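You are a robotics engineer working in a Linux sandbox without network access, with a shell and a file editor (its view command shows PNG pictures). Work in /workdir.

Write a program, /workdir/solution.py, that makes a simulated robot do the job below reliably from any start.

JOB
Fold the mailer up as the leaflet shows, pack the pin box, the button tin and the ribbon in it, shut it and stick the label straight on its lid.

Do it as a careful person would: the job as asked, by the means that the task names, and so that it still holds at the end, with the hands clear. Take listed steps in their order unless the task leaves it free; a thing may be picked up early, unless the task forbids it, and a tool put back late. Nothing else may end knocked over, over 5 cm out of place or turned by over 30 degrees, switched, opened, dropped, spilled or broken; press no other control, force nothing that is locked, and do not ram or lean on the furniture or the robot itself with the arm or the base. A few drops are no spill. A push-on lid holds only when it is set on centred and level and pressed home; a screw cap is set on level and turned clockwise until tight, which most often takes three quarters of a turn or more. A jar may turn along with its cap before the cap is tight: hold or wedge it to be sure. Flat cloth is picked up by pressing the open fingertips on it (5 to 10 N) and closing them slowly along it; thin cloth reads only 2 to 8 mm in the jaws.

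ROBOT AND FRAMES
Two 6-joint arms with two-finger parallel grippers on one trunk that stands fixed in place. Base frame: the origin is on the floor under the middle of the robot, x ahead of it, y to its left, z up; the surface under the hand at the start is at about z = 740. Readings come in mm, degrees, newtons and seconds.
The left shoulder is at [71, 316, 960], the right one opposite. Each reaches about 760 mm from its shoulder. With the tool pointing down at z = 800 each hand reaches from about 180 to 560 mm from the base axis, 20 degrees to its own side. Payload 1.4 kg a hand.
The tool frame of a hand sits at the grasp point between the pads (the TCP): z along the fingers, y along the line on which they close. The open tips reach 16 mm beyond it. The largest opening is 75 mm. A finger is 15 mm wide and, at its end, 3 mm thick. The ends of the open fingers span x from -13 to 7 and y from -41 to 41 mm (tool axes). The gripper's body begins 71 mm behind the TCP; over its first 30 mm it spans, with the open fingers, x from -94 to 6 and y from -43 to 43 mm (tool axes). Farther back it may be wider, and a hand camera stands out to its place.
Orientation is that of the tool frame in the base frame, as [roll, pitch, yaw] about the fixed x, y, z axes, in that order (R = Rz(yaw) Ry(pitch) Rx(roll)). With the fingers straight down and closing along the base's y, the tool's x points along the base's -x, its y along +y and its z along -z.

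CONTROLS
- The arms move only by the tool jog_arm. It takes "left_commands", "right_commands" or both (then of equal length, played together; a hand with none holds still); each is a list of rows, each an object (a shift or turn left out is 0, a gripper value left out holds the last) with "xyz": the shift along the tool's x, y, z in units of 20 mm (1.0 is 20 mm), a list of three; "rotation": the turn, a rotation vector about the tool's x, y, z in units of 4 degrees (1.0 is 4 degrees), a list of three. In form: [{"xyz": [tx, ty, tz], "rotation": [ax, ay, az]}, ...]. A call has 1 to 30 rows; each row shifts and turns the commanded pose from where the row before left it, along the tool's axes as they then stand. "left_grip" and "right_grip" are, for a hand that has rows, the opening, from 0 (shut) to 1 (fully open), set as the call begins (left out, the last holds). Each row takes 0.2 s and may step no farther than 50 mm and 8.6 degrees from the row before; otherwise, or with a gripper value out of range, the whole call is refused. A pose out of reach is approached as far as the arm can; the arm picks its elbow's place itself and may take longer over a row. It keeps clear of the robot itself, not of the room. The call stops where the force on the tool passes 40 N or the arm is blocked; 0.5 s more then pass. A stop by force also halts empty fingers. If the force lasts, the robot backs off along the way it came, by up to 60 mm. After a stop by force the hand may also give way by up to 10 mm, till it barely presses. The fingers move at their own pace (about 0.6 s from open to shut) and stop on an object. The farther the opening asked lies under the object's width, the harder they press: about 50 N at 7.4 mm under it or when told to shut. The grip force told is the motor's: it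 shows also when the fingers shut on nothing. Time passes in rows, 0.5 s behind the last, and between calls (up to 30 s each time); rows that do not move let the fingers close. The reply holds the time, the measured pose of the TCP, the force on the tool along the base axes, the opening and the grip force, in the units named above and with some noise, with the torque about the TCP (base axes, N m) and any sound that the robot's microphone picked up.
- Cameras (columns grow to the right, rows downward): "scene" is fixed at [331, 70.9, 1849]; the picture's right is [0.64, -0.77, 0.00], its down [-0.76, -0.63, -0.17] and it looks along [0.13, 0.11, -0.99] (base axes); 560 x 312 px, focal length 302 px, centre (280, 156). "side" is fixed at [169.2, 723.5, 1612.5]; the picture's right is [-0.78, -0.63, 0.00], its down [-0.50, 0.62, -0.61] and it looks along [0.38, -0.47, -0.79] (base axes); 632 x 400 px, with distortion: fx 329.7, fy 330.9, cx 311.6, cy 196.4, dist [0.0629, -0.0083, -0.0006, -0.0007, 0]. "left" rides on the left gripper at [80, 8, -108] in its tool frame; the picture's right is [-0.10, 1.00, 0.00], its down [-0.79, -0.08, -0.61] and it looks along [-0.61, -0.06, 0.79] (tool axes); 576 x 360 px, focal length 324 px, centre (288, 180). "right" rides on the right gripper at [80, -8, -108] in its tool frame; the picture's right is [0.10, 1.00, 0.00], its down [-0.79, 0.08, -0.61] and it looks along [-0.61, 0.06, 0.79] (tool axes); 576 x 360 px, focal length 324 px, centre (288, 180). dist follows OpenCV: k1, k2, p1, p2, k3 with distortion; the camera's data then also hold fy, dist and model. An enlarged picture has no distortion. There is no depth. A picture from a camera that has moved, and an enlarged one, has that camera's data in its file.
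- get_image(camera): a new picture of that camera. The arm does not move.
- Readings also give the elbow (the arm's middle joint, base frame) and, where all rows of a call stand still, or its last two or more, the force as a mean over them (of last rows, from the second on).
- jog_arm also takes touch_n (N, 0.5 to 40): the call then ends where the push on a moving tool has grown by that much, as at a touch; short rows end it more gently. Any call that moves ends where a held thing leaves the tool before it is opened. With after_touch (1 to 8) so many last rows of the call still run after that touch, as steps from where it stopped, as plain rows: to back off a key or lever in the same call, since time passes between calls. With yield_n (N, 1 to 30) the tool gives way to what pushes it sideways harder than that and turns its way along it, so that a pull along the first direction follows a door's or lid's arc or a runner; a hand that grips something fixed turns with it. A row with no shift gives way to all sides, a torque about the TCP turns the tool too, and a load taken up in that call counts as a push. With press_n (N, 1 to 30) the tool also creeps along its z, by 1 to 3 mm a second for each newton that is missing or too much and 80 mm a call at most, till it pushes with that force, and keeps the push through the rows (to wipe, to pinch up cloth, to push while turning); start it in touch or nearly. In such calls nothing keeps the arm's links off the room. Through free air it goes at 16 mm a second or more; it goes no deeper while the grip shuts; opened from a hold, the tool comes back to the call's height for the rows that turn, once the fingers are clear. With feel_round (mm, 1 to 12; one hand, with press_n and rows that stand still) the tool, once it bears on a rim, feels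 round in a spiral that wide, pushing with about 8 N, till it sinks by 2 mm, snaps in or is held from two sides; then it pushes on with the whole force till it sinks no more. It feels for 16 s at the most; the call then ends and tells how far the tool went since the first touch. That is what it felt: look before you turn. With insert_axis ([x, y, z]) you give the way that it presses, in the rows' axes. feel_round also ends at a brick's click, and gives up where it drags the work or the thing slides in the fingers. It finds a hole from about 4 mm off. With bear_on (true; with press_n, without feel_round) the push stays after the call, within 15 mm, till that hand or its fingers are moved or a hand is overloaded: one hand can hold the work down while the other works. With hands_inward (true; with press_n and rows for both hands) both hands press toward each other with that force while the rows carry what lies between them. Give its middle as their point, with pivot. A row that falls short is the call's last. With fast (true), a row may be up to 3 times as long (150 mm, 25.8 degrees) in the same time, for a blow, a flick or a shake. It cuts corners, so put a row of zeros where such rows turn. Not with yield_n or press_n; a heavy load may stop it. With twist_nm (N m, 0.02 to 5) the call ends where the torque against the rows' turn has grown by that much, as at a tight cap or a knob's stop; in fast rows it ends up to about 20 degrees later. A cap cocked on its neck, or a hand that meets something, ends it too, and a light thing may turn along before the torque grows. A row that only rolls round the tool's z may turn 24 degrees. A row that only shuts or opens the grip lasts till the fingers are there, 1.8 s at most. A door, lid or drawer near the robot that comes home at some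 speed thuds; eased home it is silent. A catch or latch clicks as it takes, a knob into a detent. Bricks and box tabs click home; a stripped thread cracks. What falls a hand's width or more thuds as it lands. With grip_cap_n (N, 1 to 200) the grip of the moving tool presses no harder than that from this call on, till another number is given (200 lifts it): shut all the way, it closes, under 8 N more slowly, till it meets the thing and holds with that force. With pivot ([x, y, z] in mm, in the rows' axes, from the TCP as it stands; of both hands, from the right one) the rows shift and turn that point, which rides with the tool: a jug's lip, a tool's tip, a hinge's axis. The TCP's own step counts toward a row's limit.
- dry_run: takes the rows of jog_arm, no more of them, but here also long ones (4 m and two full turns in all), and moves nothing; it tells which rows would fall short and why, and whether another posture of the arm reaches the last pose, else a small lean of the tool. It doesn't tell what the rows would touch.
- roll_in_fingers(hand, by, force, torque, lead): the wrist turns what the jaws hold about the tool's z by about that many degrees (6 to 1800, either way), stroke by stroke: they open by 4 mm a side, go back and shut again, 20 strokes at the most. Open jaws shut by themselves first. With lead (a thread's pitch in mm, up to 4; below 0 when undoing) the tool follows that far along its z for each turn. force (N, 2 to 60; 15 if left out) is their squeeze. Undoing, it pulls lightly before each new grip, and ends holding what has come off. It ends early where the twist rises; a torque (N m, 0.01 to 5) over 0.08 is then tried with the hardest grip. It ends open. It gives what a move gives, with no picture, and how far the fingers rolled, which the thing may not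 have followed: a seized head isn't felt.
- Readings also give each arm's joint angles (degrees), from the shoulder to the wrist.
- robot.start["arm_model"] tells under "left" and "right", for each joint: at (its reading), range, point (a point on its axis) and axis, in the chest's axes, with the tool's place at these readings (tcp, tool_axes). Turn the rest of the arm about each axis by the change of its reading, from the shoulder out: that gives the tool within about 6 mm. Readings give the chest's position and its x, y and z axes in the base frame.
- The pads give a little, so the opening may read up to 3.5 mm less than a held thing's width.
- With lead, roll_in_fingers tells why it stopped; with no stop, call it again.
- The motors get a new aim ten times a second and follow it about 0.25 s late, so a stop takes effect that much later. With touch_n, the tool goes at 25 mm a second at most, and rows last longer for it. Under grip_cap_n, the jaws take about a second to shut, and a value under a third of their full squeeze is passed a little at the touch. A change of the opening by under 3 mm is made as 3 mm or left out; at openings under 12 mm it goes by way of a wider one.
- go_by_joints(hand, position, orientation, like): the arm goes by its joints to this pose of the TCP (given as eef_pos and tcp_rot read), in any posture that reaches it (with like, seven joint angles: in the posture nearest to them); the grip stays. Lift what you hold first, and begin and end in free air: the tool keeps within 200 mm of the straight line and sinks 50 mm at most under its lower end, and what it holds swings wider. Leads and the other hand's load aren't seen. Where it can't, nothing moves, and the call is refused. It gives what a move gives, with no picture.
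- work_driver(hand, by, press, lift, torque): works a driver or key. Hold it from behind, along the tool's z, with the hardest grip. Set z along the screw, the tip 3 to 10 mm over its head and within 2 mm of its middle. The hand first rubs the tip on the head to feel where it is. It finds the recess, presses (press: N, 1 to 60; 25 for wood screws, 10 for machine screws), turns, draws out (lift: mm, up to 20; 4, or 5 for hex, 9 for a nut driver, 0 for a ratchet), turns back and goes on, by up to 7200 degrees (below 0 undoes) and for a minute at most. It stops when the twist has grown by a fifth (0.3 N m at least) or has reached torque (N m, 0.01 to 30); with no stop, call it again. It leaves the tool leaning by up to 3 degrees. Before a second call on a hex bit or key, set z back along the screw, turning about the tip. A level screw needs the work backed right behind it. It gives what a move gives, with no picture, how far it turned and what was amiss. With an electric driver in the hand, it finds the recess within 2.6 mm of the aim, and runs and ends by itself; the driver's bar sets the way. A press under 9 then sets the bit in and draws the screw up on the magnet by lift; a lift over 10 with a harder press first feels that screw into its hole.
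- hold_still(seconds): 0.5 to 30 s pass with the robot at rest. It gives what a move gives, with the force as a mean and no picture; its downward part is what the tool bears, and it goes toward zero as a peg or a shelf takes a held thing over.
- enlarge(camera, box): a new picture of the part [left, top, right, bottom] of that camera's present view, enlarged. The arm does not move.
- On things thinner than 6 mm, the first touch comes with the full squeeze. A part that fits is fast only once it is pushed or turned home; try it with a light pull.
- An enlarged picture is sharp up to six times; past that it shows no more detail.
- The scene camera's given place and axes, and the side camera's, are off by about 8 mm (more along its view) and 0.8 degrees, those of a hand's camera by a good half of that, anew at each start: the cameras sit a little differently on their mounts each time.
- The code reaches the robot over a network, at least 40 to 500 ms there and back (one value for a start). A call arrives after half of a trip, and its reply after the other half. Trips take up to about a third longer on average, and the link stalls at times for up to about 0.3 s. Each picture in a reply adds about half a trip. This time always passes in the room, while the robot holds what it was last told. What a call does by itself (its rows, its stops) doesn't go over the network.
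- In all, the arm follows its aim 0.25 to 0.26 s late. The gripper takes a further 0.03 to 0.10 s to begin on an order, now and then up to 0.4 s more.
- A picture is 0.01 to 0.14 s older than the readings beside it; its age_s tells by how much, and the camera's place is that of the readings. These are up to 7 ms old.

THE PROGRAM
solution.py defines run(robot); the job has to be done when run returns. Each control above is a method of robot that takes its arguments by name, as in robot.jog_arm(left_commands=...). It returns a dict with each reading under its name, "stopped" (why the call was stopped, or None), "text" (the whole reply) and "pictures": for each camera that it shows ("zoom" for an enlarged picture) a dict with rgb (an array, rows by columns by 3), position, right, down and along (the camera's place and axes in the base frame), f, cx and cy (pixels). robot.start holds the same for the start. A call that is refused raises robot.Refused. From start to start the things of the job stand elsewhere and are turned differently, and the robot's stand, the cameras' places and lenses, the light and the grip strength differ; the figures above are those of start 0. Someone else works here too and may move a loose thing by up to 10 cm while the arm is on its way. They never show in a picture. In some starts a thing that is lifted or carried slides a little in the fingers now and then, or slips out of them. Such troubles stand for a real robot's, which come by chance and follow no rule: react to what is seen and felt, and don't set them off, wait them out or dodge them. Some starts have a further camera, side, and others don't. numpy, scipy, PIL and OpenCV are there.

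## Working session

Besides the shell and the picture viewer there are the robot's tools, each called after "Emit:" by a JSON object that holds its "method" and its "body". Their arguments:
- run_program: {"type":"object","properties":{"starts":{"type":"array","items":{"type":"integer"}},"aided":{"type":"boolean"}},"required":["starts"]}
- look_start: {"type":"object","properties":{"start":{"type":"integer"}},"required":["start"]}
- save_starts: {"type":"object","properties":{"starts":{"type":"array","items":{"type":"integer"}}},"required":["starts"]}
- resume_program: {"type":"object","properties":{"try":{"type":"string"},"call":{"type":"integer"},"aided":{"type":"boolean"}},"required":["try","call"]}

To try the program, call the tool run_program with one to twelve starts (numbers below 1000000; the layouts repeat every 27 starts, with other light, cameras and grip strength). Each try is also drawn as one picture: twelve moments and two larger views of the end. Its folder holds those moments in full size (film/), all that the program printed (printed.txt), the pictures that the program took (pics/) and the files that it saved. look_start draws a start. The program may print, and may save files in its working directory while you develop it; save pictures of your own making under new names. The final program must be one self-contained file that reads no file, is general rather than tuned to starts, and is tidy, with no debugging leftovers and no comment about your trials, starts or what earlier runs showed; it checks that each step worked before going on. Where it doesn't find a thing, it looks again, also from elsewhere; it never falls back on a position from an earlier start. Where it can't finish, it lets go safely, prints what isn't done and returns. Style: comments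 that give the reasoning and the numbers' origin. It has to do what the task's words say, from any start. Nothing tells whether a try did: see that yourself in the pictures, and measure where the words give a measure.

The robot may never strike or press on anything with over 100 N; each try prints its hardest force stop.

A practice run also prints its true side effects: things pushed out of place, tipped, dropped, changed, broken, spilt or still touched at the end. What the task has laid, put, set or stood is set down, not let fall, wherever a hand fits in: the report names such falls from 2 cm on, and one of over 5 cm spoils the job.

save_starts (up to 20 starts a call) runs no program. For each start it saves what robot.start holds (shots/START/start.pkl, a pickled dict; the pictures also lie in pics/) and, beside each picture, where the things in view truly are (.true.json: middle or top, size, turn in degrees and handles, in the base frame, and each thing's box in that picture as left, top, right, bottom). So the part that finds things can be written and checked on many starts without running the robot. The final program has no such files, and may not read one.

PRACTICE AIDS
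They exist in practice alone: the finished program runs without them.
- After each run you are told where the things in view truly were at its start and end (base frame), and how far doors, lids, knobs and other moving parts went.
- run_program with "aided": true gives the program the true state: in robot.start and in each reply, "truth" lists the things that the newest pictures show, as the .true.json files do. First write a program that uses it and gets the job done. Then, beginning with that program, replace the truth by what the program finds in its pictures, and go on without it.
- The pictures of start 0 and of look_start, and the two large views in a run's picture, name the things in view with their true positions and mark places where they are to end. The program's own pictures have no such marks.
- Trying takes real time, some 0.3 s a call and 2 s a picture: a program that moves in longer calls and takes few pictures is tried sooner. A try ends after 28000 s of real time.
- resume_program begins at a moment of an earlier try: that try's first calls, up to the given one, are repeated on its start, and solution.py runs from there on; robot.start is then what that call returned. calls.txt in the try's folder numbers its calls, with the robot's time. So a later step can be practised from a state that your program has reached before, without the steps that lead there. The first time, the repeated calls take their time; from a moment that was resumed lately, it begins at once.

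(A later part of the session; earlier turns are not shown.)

View /workdir/m1.png

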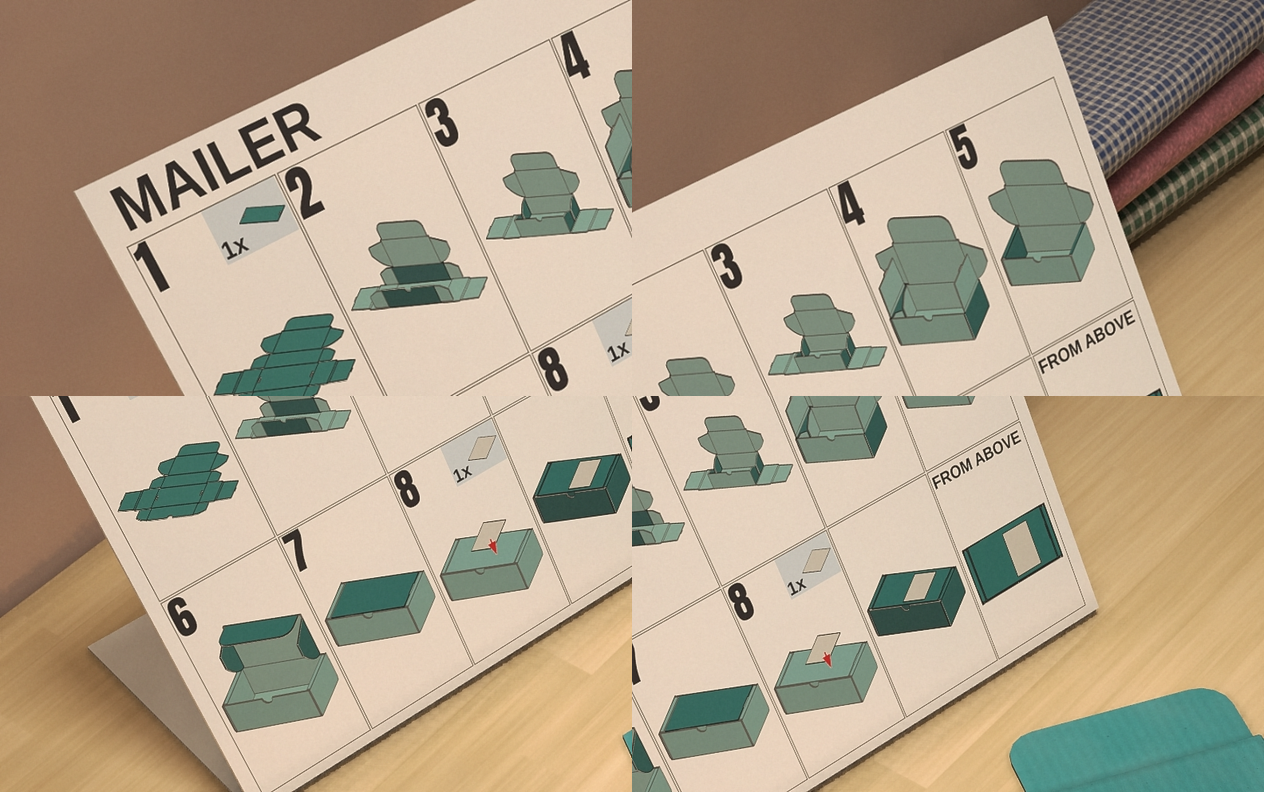

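View /workdir/m2.png

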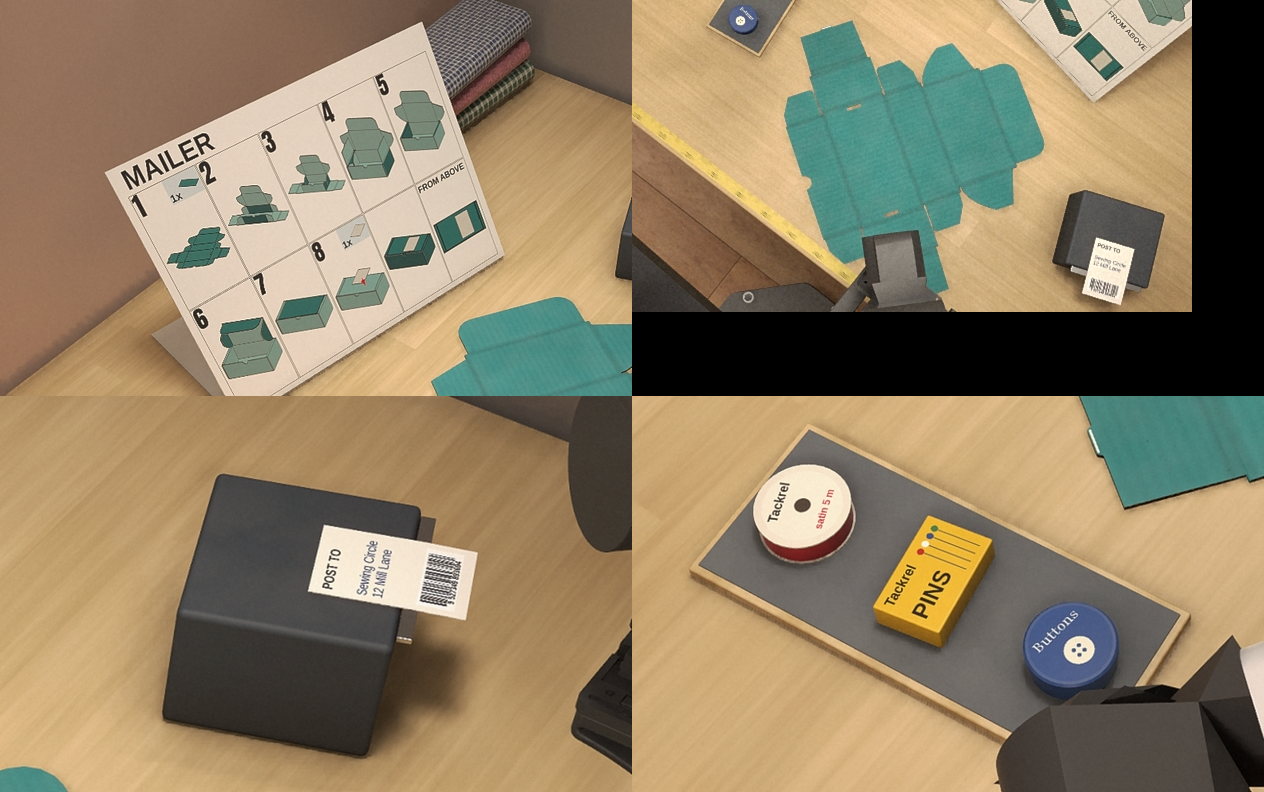

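```bash
cd /workdir; pip list 2>/dev/null | head -40; cat runs/003_start0/calls.txt; cat > solution.py <<'E'
import numpy as np, os, time, json
from PIL import Image
def show(r,h):
    print(r['time'], r[h+'_eef_pos'], r[h+'_tcp_rot'], r[h+'_force'], r[h+'_moment'], r[h+'_width'], r['stopped'], list(r.get('pictures',{}).keys()))
def run(robot):
    print(os.getcwd(), os.listdir('.'))
    print([m for m in dir(robot) if not m.startswith('_')])
    t=time.time()
    r=robot.jog_arm(right_commands=[{'xyz':[0,0,0]}]); print(r['text']); print(r.keys()); show(r,'right')
    for i in range(3):
        r=robot.jog_arm(right_commands=[{'xyz':[0,0,0]}]); show(r,'right')
    for i in range(6):
        r=robot.jog_arm(right_commands=[{'xyz':[-0.1,0,0]}]); show(r,'right')
    for i in range(6):
        r=robot.jog_arm(right_commands=[{'xyz':[0.1,0,0]}]); show(r,'right')
    for i in range(5):
        r=robot.jog_arm(right_commands=[{'xyz':[0,0,0.1]}]); show(r,'right')
    for i in range(5):
        r=robot.jog_arm(right_commands=[{'xyz':[0,0,-0.1]}]); show(r,'right')
    r=robot.jog_arm(right_commands=[{'xyz':[0,-1,0]}]*10); show(r,'right')
    r=robot.hold_still(seconds=1); show(r,'right')
    print('real',time.time()-t)
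    r=robot.get_image(camera='scene'); print(r['text']); print(r.keys()); print(json.dumps(r.get('truth'))[:6000])
    print('real',time.time()-t)
    for cam,box in [('scene',[240,100,365,230]),('scene',[245,105,335,160]),('scene',[245,150,335,205]),('scene',[250,185,340,235]),('scene',[290,110,370,165]),('scene',[290,150,370,205]),('side',[235,245,365,385]),('side',[400,40,520,160]),('right',[100,90,330,320]),('right',[300,90,530,320])]:
        r=robot.enlarge(camera=cam,box=box)
    print('real',time.time()-t)
E
```

```text
1 0.2 s enlarge
2 0.8 s enlarge
3 1.3 s enlarge
4 1.8 s enlarge
5 2.4 s enlarge
6 2.9 s enlarge
7 3.5 s enlarge
8 4.0 s enlarge
```

Emit:
{"method": "run_program", "body": {"starts": [0], "aided": true}}

```text
start 0: the program ran to its end; ended at 38 s after 39 calls; force stops 0; side effects: none; picture: runs/004_start0/film.png
truly, at the start (base frame, mm): mailer middle [471.0, 129.0, 741.0], turned -121.0 degrees; pin box middle [587.0, 434.0, 756.0], turned -75.0 degrees; mailer inside top [474.0, 127.0, 743.0], turned -121.0 degrees; button tin middle [510.0, 422.0, 756.0], turned -93.0 degrees; ribbon middle [664.0, 447.0, 756.0], turned -61.0 degrees; label middle [552.0, -229.0, 815.0], turned -67.0 degrees; mailer right inner wall middle [372.0, -35.0, 741.0], turned to -0.0 degrees (shut 90.0, open 0.0); mailer right wall top middle [389.0, -7.0, 741.0], turned to -0.0 degrees (shut 90.0, open 0.0); mailer right front ear middle [346.0, 74.0, 741.0], turned to -0.0 degrees (shut 90.0, open 0.0); mailer right outer wall middle [407.0, 22.0, 741.0], turned to -0.0 degrees (shut 90.0, open 0.0); mailer right back ear middle [480.0, -7.0, 741.0], turned to 0.0 degrees (shut 90.0, open 0.0); mailer front wall middle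 [403.0, 170.0, 741.0], turned to 0.0 degrees (shut 90.0, open 0.0); mailer right lid wing middle [551.0, -42.0, 741.0], turned to 0.0 degrees (shut 90.0, open 0.0); mailer back wall middle [539.0, 87.0, 741.0], turned to -0.0 degrees (shut 90.0, open 0.0); mailer lid middle [605.0, 47.0, 741.0], turned to -0.0 degrees (shut 90.0, open 0.0); mailer left front ear middle [461.0, 264.0, 741.0], turned to -0.0 degrees (shut 90.0, open 0.0)
truly, at the end (base frame, mm): mailer middle [471.0, 129.0, 741.0], turned -121.0 degrees; pin box middle [587.0, 434.0, 756.0], turned -75.0 degrees; mailer inside top [474.0, 127.0, 743.0], turned -121.0 degrees; button tin middle [510.0, 422.0, 756.0], turned -93.0 degrees; ribbon middle [664.0, 447.0, 756.0], turned -61.0 degrees; label middle [552.0, -229.0, 815.0], turned -67.0 degrees; mailer right inner wall middle [372.0, -35.0, 741.0], turned to -0.0 degrees (shut 90.0, open 0.0); mailer right wall top middle [389.0, -7.0, 741.0], turned to -0.0 degrees (shut 90.0, open 0.0); mailer right outer wall middle [407.0, 22.0, 741.0], turned to -0.0 degrees (shut 90.0, open 0.0); mailer right back ear middle [480.0, -7.0, 741.0], turned to 0.0 degrees (shut 90.0, open 0.0); label feeder middle [592.0, -212.0, 777.0], turned -67.0 degrees; mailer right front ear middle [346.0, 74.0, 741.0], turned to -0.0 degrees (shut 90.0, open 0.0); mailer right lid wing middle [551.0, -42.0, 741.0], turned to 0.0 degrees (shut 90.0, open 0.0); parts board middle [587.0, 434.0, 744.0], turned -81.0 degrees
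truly, parts that move: mailer right inner wall turns from 90 (shut) to 0 (open) degrees: -0 at the start, -0 to -0 on the way, -0 at the end; mailer right wall top turns from 90 (shut) to 0 (open) degrees: -0 at the start, -0 to -0 on the way, -0 at the end; mailer right front ear turns from 90 (shut) to 0 (open) degrees: -0 at the start, -0 to -0 on the way, -0 at the end; mailer right outer wall turns from 90 (shut) to 0 (open) degrees: -0 at the start, -0 to -0 on the way, -0 at the end; mailer right back ear turns from 90 (shut) to 0 (open) degrees: 0 at the start, 0 to 0 on the way, 0 at the end; mailer front wall turns from 90 (shut) to 0 (open) degrees: 0 at the start, 0 to 0 on the way, 0 at the end; mailer right lid wing turns from 90 (shut) to 0 (open) degrees: 0 at the start, 0 to 0 on the way, 0 at the end; mailer back wall turns from 90 (shut) to 0 (open) degrees: -0 at the start, -0 to -0 on the way, -0 at the end
3.2, 2.0, 0.9] [-0.08, 0.0, -0.03] 75.0 None []
real 16.59227442741394
taken
dict_keys(['stopped', 'text', 'taken', 'truth', 'pictures'])
[{"name": "mailer", "centre": [471.0, 129.0, 741.0], "size": [186.0, 98.0, 3.0], "yaw": -121.0, "tilt": 0, "foot_top_z": [740.0, 743.0]}, {"name": "pin box", "centre": [587.0, 434.0, 756.0], "size": [56.0, 36.0, 16.0], "yaw": -75.0, "tilt": 0, "foot_top_z": [748.0, 764.0]}, {"name": "mailer inside", "top": [474.0, 127.0, 743.0], "size": [142.0, 71.0], "yaw": -121.0}, {"name": "button tin", "centre": [510.0, 422.0, 756.0], "size": [45.0, 45.0, 16.0], "yaw": -93.0, "tilt": 0, "foot_top_z": [748.0, 764.0]}, {"name": "ribbon", "centre": [664.0, 447.0, 756.0], "size": [48.0, 48.0, 16.0], "yaw": -61.0, "tilt": 0, "foot_top_z": [748.0, 764.0]}, {"name": "label", "centre": [552.0, -229.0, 815.0], "size": [55.0, 80.0, 0.0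], "yaw": -67.0, "tilt": 0, "foot_top_z": [815.0, 816.0]}, {"name": "mailer right inner wall", "centre": [372.0, -35.0, 741.0], "handles": [[360.0, -54.0, 741.0]], "moves": "turns", "axis": [-0.86, 0.52, 0.0], "pivot": [387.0, -9.0, 741.0], "now": -0.0, "shut_open": [90.0, 0.0]}, {"name": "mailer right wall top", "centre": [389.0, -7.0, 741.0], "moves": "turns", "axis": [-0.86, 0.52, 0.0], "pivot": [391.0, -3.0, 741.0], "now": -0.0, "shut_open": [90.0, 0.0]}, {"name": "mailer right outer wall", "centre": [407.0, 22.0, 741.0], "moves": "turns", "axis": [-0.86, 0.52, 0.0], "pivot": [422.0, 49.0, 741.0], "now": -0.0, "shut_open": [90.0, 0.0]}, {"name": "mailer right back ear", "centre": [480.0, -7.0, 741.0], "handles": [[469.0, -18.0, 741.0]], "moves": "turns", "axis": [-0.86, 0.52, 0.0], "pivot": [493.0, 10.0, 741.0], "now": 0.0, "shut_open": [90.0, 0.0]}, {"name": "label feeder", "centre": [592.0, -212.0, 777.0], "size": [120.0, 118.0, 75.0], "yaw": -67.0, "tilt": 0, "foot_top_z": [740.0, 815.0]}, {"name": "mailer right front ear", "centre": [346.0, 74.0, 741.0], "handles": [[342.0, 58.0, 741.0]], "moves": "turns", "axis": [-0.86, 0.52, 0.0], "pivot": [356.0, 93.0, 741.0], "now": -0.0, "shut_open": [90.0, 0.0]}, {"name": "mailer right lid wing", "centre": [551.0, -42.0, 741.0], "handles": [[548.0, -65.0, 741.0]], "moves": "turns", "axis": [-0.86, 0.52, 0.0], "pivot": [562.0, -22.0, 741.0], "now": 0.0, "shut_open": [90.0, 0.0]}, {"name": "parts board", "centre": [587.0, 434.0, 744.0], "size": [100.0, 230.0, 8.0], "yaw": -81.0, "tilt": 0, "foot_top_z": [740.0, 748.0]}]
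real 17.13786768913269
real 22.241748571395874
```

```bash
cd /workdir; cut -c1-400 runs/004_start0/printed.txt | head -60; python3 -c "
import importlib.util as u
print([m for m in ['mujoco','scipy','cv2','numba','sklearn','matplotlib','torch','skimage'] if u.find_spec(m)])"; which gcc g++; cat > mont.py <<'E'
import sys,glob
from PIL import Image, ImageDraw
# usage: mont.py out cols scale files...
out,cols,sc=sys.argv[1],int(sys.argv[2]),float(sys.argv[3])
fs=sys.argv[4:]
ims=[Image.open(f).convert('RGB') for f in fs]
ims=[im.resize((int(im.width*sc),int(im.height*sc)),Image.LANCZOS) for im in ims]
w=max(i.width for i in ims);h=max(i.height for i in ims)
rows=(len(ims)+cols-1)//cols
W=Image.new('RGB',(w*cols,h*rows))
for i,im in enumerate(ims):
    ImageDraw.Draw(im).text((3,3),fs[i].split('/')[-1][:-4],fill=(255,255,0))
    W.paste(im,(w*(i%cols),h*(i//cols)))
W.save(out)
E
python3 mont.py m1.png 3 1 $(ls runs/004_start0/pics/*zoom.png | head -9)
```

```text
/workdir/runs/004_start0 ['.link', 'solution.py', 'printed.txt', 'pics']
['Refused', 'start']
time: 0.9
left_eef_pos: [228.1, 608.7, 958.5]
left_tcp_rot: [179.2, -0.1, -179.9]
left_force: [0.5, 1.3, -0.2]
left_mean force: [0.0, 0.13, -0.06]
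left_moment: [0.04, -0.03, -0.03]
left_width: 75.0
left_grip_force: 0.0
left_joint angles: [-55.3, 22.2, 0.0, 82.9, 74.3, 90.5, -55.2]
left_elbow: [128.1, 398.0, 1204.1]
right_eef_pos: [272.7, -21.6, 956.4]
right_tcp_rot: [-179.9, 0.3, -179.7]
right_force: [-0.5, -0.9, -0.6]
right_mean force: [0.15, -0.18, 0.24]
right_moment: [-0.01, 0.0, -0.02]
right_width: 75.0
right_grip_force: 0.0
right_joint angles: [47.5, 23.7, 0.0, 81.2, 75.0, 90.3, 47.2]
right_elbow: [145.1, -207.0, 1201.8]
right joints allow a turn about the tool's z of: [70.0, -170.0]
chest position: [0.0, 0.0, 960.0]
chest axes: [[1.0, 0.0, 0.0], [0.0, 1.0, 0.0], [0.0, 0.0, 1.0]]
dict_keys(['stopped', 'text', 'time', 'left_eef_pos', 'left_tcp_rot', 'left_force', 'left_mean force', 'left_moment', 'left_width', 'left_grip_force', 'left_joint angles', 'left_elbow', 'right_eef_pos', 'right_tcp_rot', 'right_force', 'right_mean force', 'right_moment', 'right_width', 'right_grip_force', 'right_joint angles', 'right_elbow', "right joints allow a turn about the tool's z of", 'chest
0.9 [272.7, -21.6, 956.4] [-179.9, 0.3, -179.7] [-0.5, -0.9, -0.6] [-0.01, 0.0, -0.02] 75.0 None []
2.0 [272.7, -21.6, 956.4] [-179.9, 0.3, -179.7] [-0.9, 0.6, 0.3] [0.0, 0.03, 0.02] 75.0 None []
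3.0 [272.7, -21.6, 956.4] [-179.9, 0.3, -179.7] [-0.7, -0.2, 0.0] [0.02, -0.02, -0.01] 75.0 None []
4.1 [272.7, -21.6, 956.4] [-179.9, 0.3, -179.7] [-0.8, -0.1, -0.4] [0.01, 0.0, -0.01] 75.0 None []
5.1 [273.2, -22.2, 956.4] [-179.8, 0.3, -179.8] [-2.6, -3.5, -1.7] [0.01, -0.01, -0.02] 75.0 None []
6.2 [274.5, -21.6, 957.0] [180.0, 0.4, -179.8] [-3.5, -2.3, -1.8] [0.0, 0.0, -0.05] 75.0 None []
7.2 [275.9, -21.3, 956.9] [180.0, 0.5, -179.7] [-3.2, -2.5, -1.9] [0.01, 0.0, -0.02] 75.0 None []
8.3 [277.9, -21.2, 957.4] [179.9, 0.5, -179.7] [-5.7, -4.7, -2.3] [-0.02, -0.02, -0.06] 75.0 None []
9.4 [279.6, -21.1, 957.3] [179.9, 0.5, -179.8] [-3.3, -2.9, -1.2] [0.02, 0.02, -0.08] 75.0 None []
10.6 [282.1, -20.6, 957.3] [180.0, 0.5, -179.8] [-6.0, -4.8, -3.1] [0.07, -0.01, -0.06] 75.0 None []
11.7 [281.8, -19.8, 957.9] [179.8, 0.6, -179.7] [1.9, 1.2, 0.8] [0.0, 0.01, 0.03] 75.0 None []
12.7 [281.8, -19.9, 957.9] [179.8, 0.6, -179.7] [0.1, 1.3, 0.1] [0.01, 0.03, 0.01] 75.0 None []
13.8 [279.8, -20.6, 956.1] [-179.8, 0.3, -179.6] [2.3, 1.6, 1.1] [0.0, 0.0, 0.02] 75.0 None []
14.8 [277.6, -22.4, 953.9] [-179.5, -0.1, -179.5] [4.1, 3.3, 1.5] [-0.07, -0.03, 0.04] 75.0 None []
15.9 [276.0, -22.6, 954.2] [-179.4, -0.1, -179.6] [5.1, 4.6, 1.5] [-0.01, 0.03, 0.02] 75.0 None []
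17.0 [274.0, -21.3, 953.9] [-179.4, -0.1, -179.5] [3.3, 1.9, 1.3] [-0.02, 0.03, 0.03] 75.0 None []
18.0 [273.9, -21.6, 952.5] [-179.4, -0.1, -179.5] [4.0, 3.0, 1.0] [-0.04, 0.03, 0.0] 75.0 None []
19.1 [273.9, -21.8, 950.9] [-179.4, -0.1, -179.5] [2.9, 3.1, 0.9] [-0.02, 0.06, -0.02] 75.0 None []
20.1 [273.2, -22.3, 948.7] [-179.4, -0.1, -179.5] [2.9, 3.2, 1.6] [-0.05, 0.04, 0.03] 75.0 None []
21.2 [273.7, -21.9, 947.1] [-179.5, 0.0, -179.5] [2.9, 2.2, 0.9] [-0.02, 0.02, 0.03] 75.0 None []
22.2 [273.3, -22.2, 944.7] [-179.5, -0.1, -179.5] [3.1, 2.7, 2.5] [-0.03, 0.04, 0.03] 75.0 None []
23.3 [273.3, -22.3, 944.8] [-179.4, -0.1, -179.5] [1.2, 1.4, -0.4] [-0.02, 0.01, 0.01] 75.0 None []
24.4 [273.0, -22.8, 944.9] [-179.4, -0.2, -179.5] [-1.8, -1.8, -1.1] [-0.01, -0.02, -0.01] 75.0 None []
25.4 [272.2, -23.3, 946.1] [-179.2, -0.3, -179.5] [0.3, -1.6, -2.3] [0.01, -0.05, 0.03] 75.0 None []
26.5 [272.2, -23.6, 947.0] [-179.2, -0.3, -179.5] [0.0, -0.8, -1.9] [0.04, -0.01, 0.07] 75.0 None []
27.5 [272.8, -23.3, 949.8] [-179.2, -0.3, -179.5] [-0.6, -1.1, -2.3] [0.06, -0.04, 0.04] 75.0 None []
30.4 [273.6, -220.3, 957.1] [-179.3, 0.2, -179.7] [3.8, 2.8, 1.4] [-0.06, 0.03, -0.03] 75.0 None []
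32.2 [273.1, -220.7, 956.9] [-179.3, 0.2, -179.7] [3.2, 2.0, 0.9] [-0.08, 0.0, -0.03] 75.0 None []
real 16.59227442741394
taken
dict_keys(['stopped', 'text', 'taken', 'truth', 'pictures'])
[{"name": "mailer", "centre": [471.0, 129.0, 741.0], "size": [186.0, 98.0, 3.0], "yaw": -121.0, "tilt": 0, "foot_top_z": [740.0, 743.0]}, {"name": "pin box", "centre": [587.0, 434.0, 756.0], "size": [56.0, 36.0, 16.0], "yaw": -75.0, "tilt": 0, "foot_top_z": [748.0, 764.0]}, {"name": "mailer inside", "top": [474.0, 127.0, 743.0], "size": [142.0, 71.0], "yaw": -121.0}, {"name": "button tin", "centre
real 17.13786768913269
real 22.241748571395874
['mujoco', 'scipy', 'cv2']which: no gcc in (/usr/local/sbin:/usr/local/bin:/usr/sbin:/usr/bin:/sbin:/bin)
which: no g++ in (/usr/local/sbin:/usr/local/bin:/usr/sbin:/usr/bin:/sbin:/bin)
```

View /workdir/m1.png

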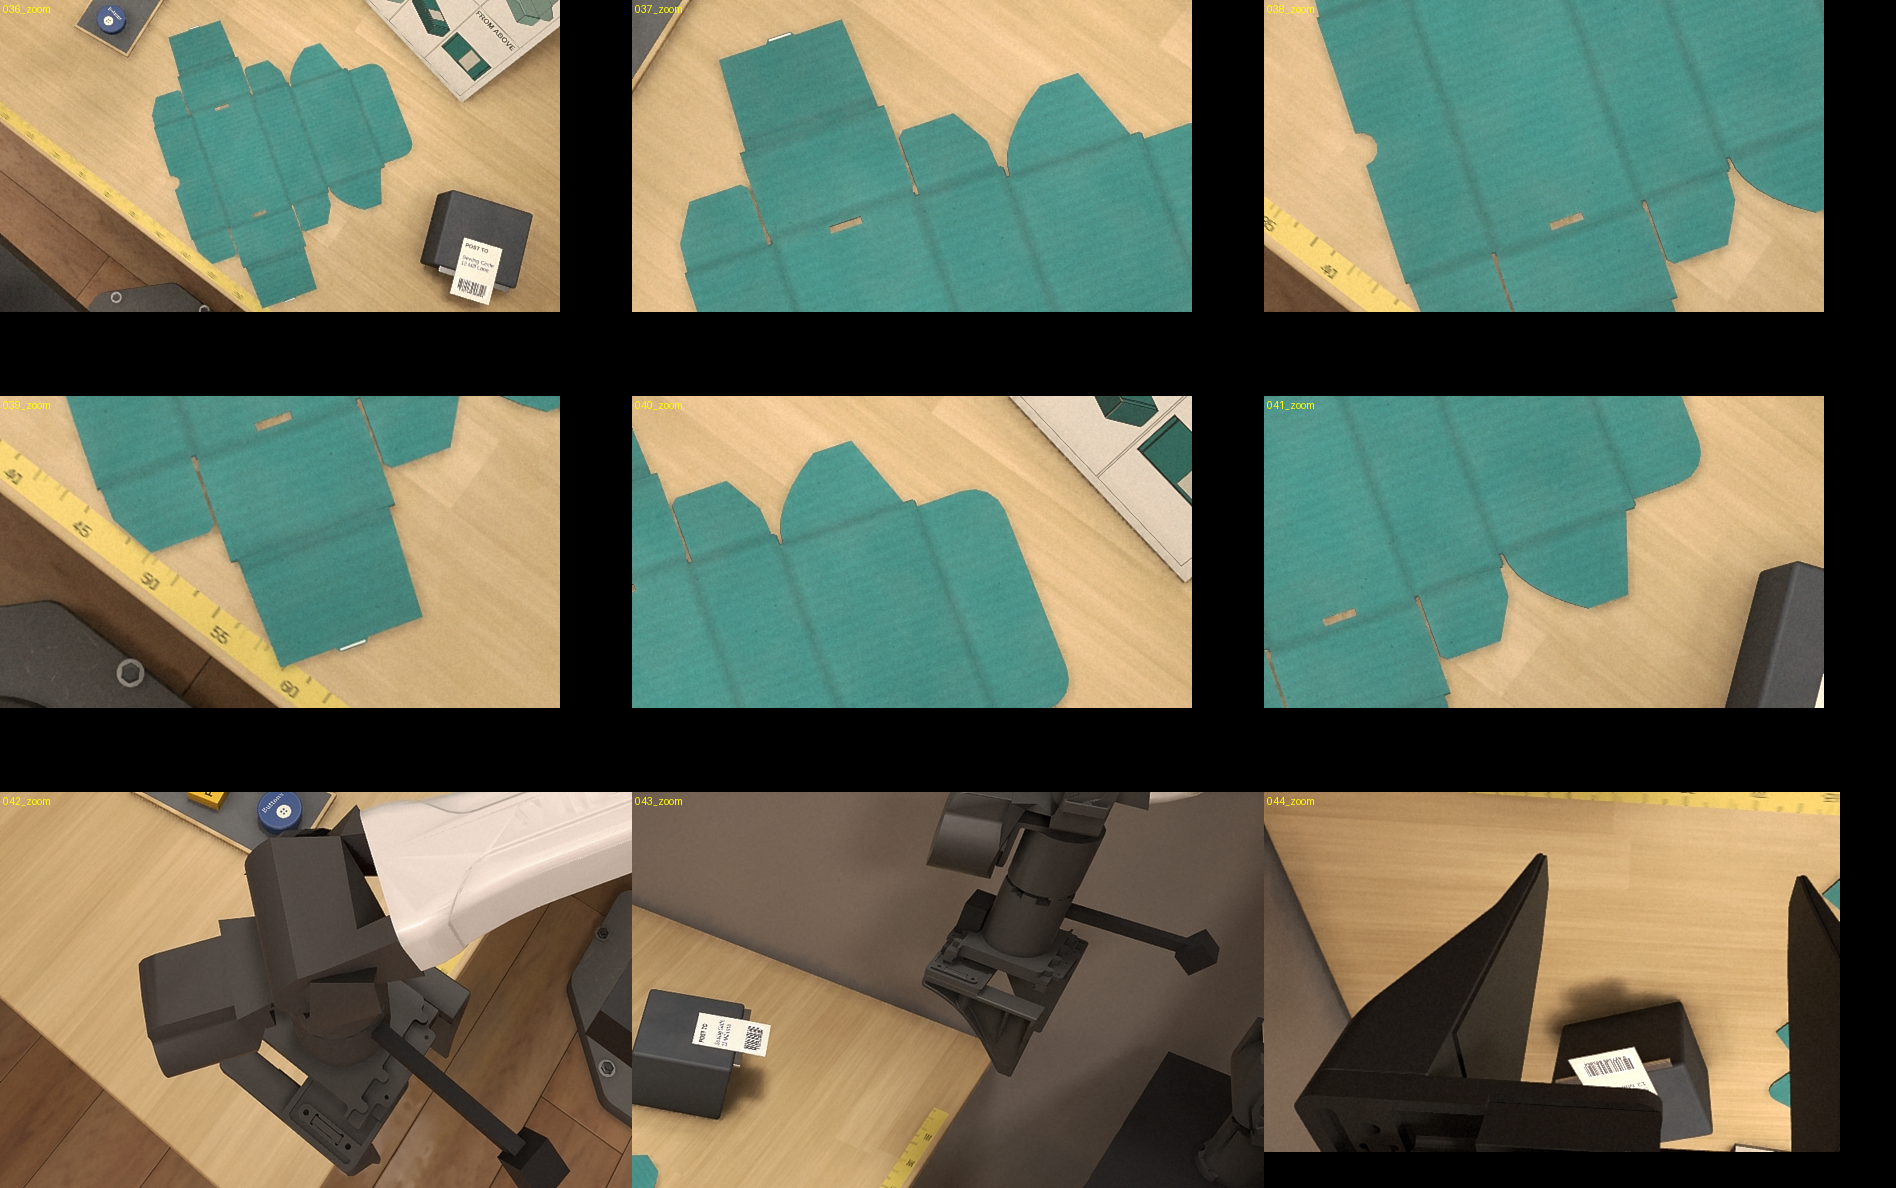

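```bash
cd /workdir; python3 -c "import mujoco,cv2,scipy,numpy;print(mujoco.__version__,cv2.__version__,scipy.__version__,numpy.__version__)"; cat > geo.py <<'E'
import json,glob,numpy as np,collections
acc=collections.defaultdict(list)
for s in range(27):
    seen={}
    for f in glob.glob(f'shots/{s}/pics/*.true.json'):
        for t in json.load(open(f))['things']: seen[t['name']]=t
    m=seen['mailer'];c=np.array(m['centre']);a=np.radians(m['yaw'])
    R=np.array([[np.cos(a),np.sin(a),0],[-np.sin(a),np.cos(a),0],[0,0,1]])
    for k,t in seen.items():
        if 'pivot' in t:
            acc[k+' pivot'].append(R@(np.array(t['pivot'])-c)); acc[k+' centre'].append(R@(np.array(t['centre'])-c))
            if 'handles' in t: acc[k+' handle'].append(R@(np.array(t['handles'][0])-c))
    if 'label feeder' in seen:
        m=seen['label feeder'];c=np.array(m['centre']);a=np.radians(m['yaw'])
        R=np.array([[np.cos(a),np.sin(a),0],[-np.sin(a),np.cos(a),0],[0,0,1]])
        acc['label in feeder'].append(R@(np.array(seen['label']['centre'])-c))
for k in sorted(acc): print(k,len(acc[k]),np.mean(acc[k],0).round(1),np.std(acc[k],0).round(1))
E
python3 geo.py
cat > rect.py <<'E'
import json,numpy as np,cv2,glob
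a=np.radians(-121);c=np.array([471,129,743.]);U=np.array([np.cos(a),np.sin(a),0]);V=np.array([-np.sin(a),np.cos(a),0])
S=3
u,v=np.meshgrid(np.arange(-240,240,1/S),np.arange(280,-130,-1/S))
P=c+u[...,None]*U+v[...,None]*V
out=np.zeros(u.shape+(3,),np.uint8)
for n in [36,37,38,39,40,41]:
    j=json.load(open(f'runs/004_start0/pics/{n:03d}_zoom.json'));im=cv2.imread(f'runs/004_start0/pics/{n:03d}_zoom.png')
    d=P-np.array(j['position']);z=d@np.array(j['along'])
    x=(j['cx']+j['f']*(d@np.array(j['right']))/z-.5).astype('f4');y=(j['cy']+j['f']*(d@np.array(j['down']))/z-.5).astype('f4')
    w=cv2.remap(im,x,y,cv2.INTER_CUBIC);ok=(x>2)&(y>2)&(x<im.shape[1]-3)&(y<im.shape[0]-3)
    out[ok]=w[ok]
cv2.imwrite('rect.png',out)
E
python3 rect.py
```

```text
3.10.0 4.12.0 1.16.1 2.3.5
label in feeder 6 [ -0.2 -43.1  38. ] [0.5 0.1 0. ]
mailer back wall centre 22 [ 0.  79.8  0. ] [0.6 0.3 0. ]
mailer back wall pivot 22 [-0.  49.1  0. ] [0.4 0.3 0. ]
mailer front wall centre 26 [ -0.1 -79.2   0. ] [0.5 0.3 0. ]
mailer front wall pivot 26 [ -0.1 -48.9   0. ] [0.4 0.3 0. ]
mailer left back ear centre 5 [-111.3   78.4    0. ] [0.3 0.5 0. ]
mailer left back ear handle 5 [-126.6   74.5    0. ] [0.6 0.5 0. ]
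mailer left back ear pivot 5 [-89.9  80.7   0. ] [0.3 0.4 0. ]
mailer left front ear centre 21 [-111.4  -77.7    0. ] [0.6 0.5 0. ]
mailer left front ear handle 21 [-127.1  -73.9    0. ] [0.5 0.7 0. ]
mailer left front ear pivot 21 [-90.  -80.1   0. ] [0.6 0.6 0. ]
mailer left inner wall centre 4 [-190.8    0.2    0. ] [0.1 0.3 0. ]
mailer left inner wall handle 4 [-213.1    0.3    0. ] [0.3 0.5 0. ]
mailer left inner wall pivot 4 [-161.3    0.5    0. ] [0.2 0.5 0. ]
mailer left lid wing centre 1 [-103.5  158.     0. ] [0. 0. 0.]
mailer left lid wing handle 1 [-124.7  167.     0. ] [0. 0. 0.]
mailer left lid wing pivot 1 [-81.4 156.2   0. ] [0. 0. 0.]
mailer left outer wall centre 12 [-124.1    0.2    0. ] [0.3 0.7 0. ]
mailer left outer wall pivot 12 [-93.5   0.2   0. ] [0.5 0.6 0. ]
mailer left wall top centre 6 [-1.582e+02 -1.000e-01  0.000e+00] [0.3 0.5 0. ]
mailer left wall top pivot 6 [-154.2    0.3    0. ] [0.2 0.5 0. ]
mailer lid centre 13 [  0.3 157.5   0. ] [0.7 0.4 0. ]
mailer lid pivot 13 [  0.2 110.1   0. ] [0.6 0.3 0. ]
mailer right back ear centre 23 [111.4  78.    0. ] [0.6 0.7 0. ]
mailer right back ear handle 23 [126.9  74.2   0. ] [0.5 0.7 0. ]
mailer right back ear pivot 23 [89.9 80.3  0. ] [0.7 0.4 0. ]
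mailer right front ear centre 25 [111.2 -78.1   0. ] [0.5 0.7 0. ]
mailer right front ear handle 25 [126.8 -74.3   0. ] [0.5 0.8 0. ]
mailer right front ear pivot 25 [ 89.8 -80.2   0. ] [0.6 0.6 0. ]
mailer right inner wall centre 25 [190.7  -0.3   0. ] [0.4 1.  0. ]
mailer right inner wall handle 25 [213.3  -0.3   0. ] [0.5 1.1 0. ]
mailer right inner wall pivot 25 [161.1  -0.2   0. ] [0.4 0.8 0. ]
mailer right lid wing centre 18 [104.4 157.1   0. ] [0.9 0.7 0. ]
mailer right lid wing handle 18 [126.1 166.3   0. ] [1.  0.8 0. ]
mailer right lid wing pivot 18 [ 82.2 155.6   0. ] [0.9 0.5 0. ]
mailer right outer wall centre 26 [ 1.241e+02 -1.000e-01  0.000e+00] [0.5 0.7 0. ]
mailer right outer wall pivot 26 [93.3 -0.1  0. ] [0.4 0.6 0. ]
mailer right wall top centre 26 [157.8  -0.    0. ] [0.4 0.9 0. ]
mailer right wall top pivot 26 [ 1.542e+02 -1.000e-01  0.000e+00] [0.4 0.8 0. ]
mailer tuck flap centre 1 [-1.000e-01  2.319e+02  0.000e+00] [0. 0. 0.]
mailer tuck flap handle 1 [  0.4 250.5   0. ] [0. 0. 0.]
mailer tuck flap pivot 1 [  0.4 205.2   0. ] [0. 0. 0.]
```

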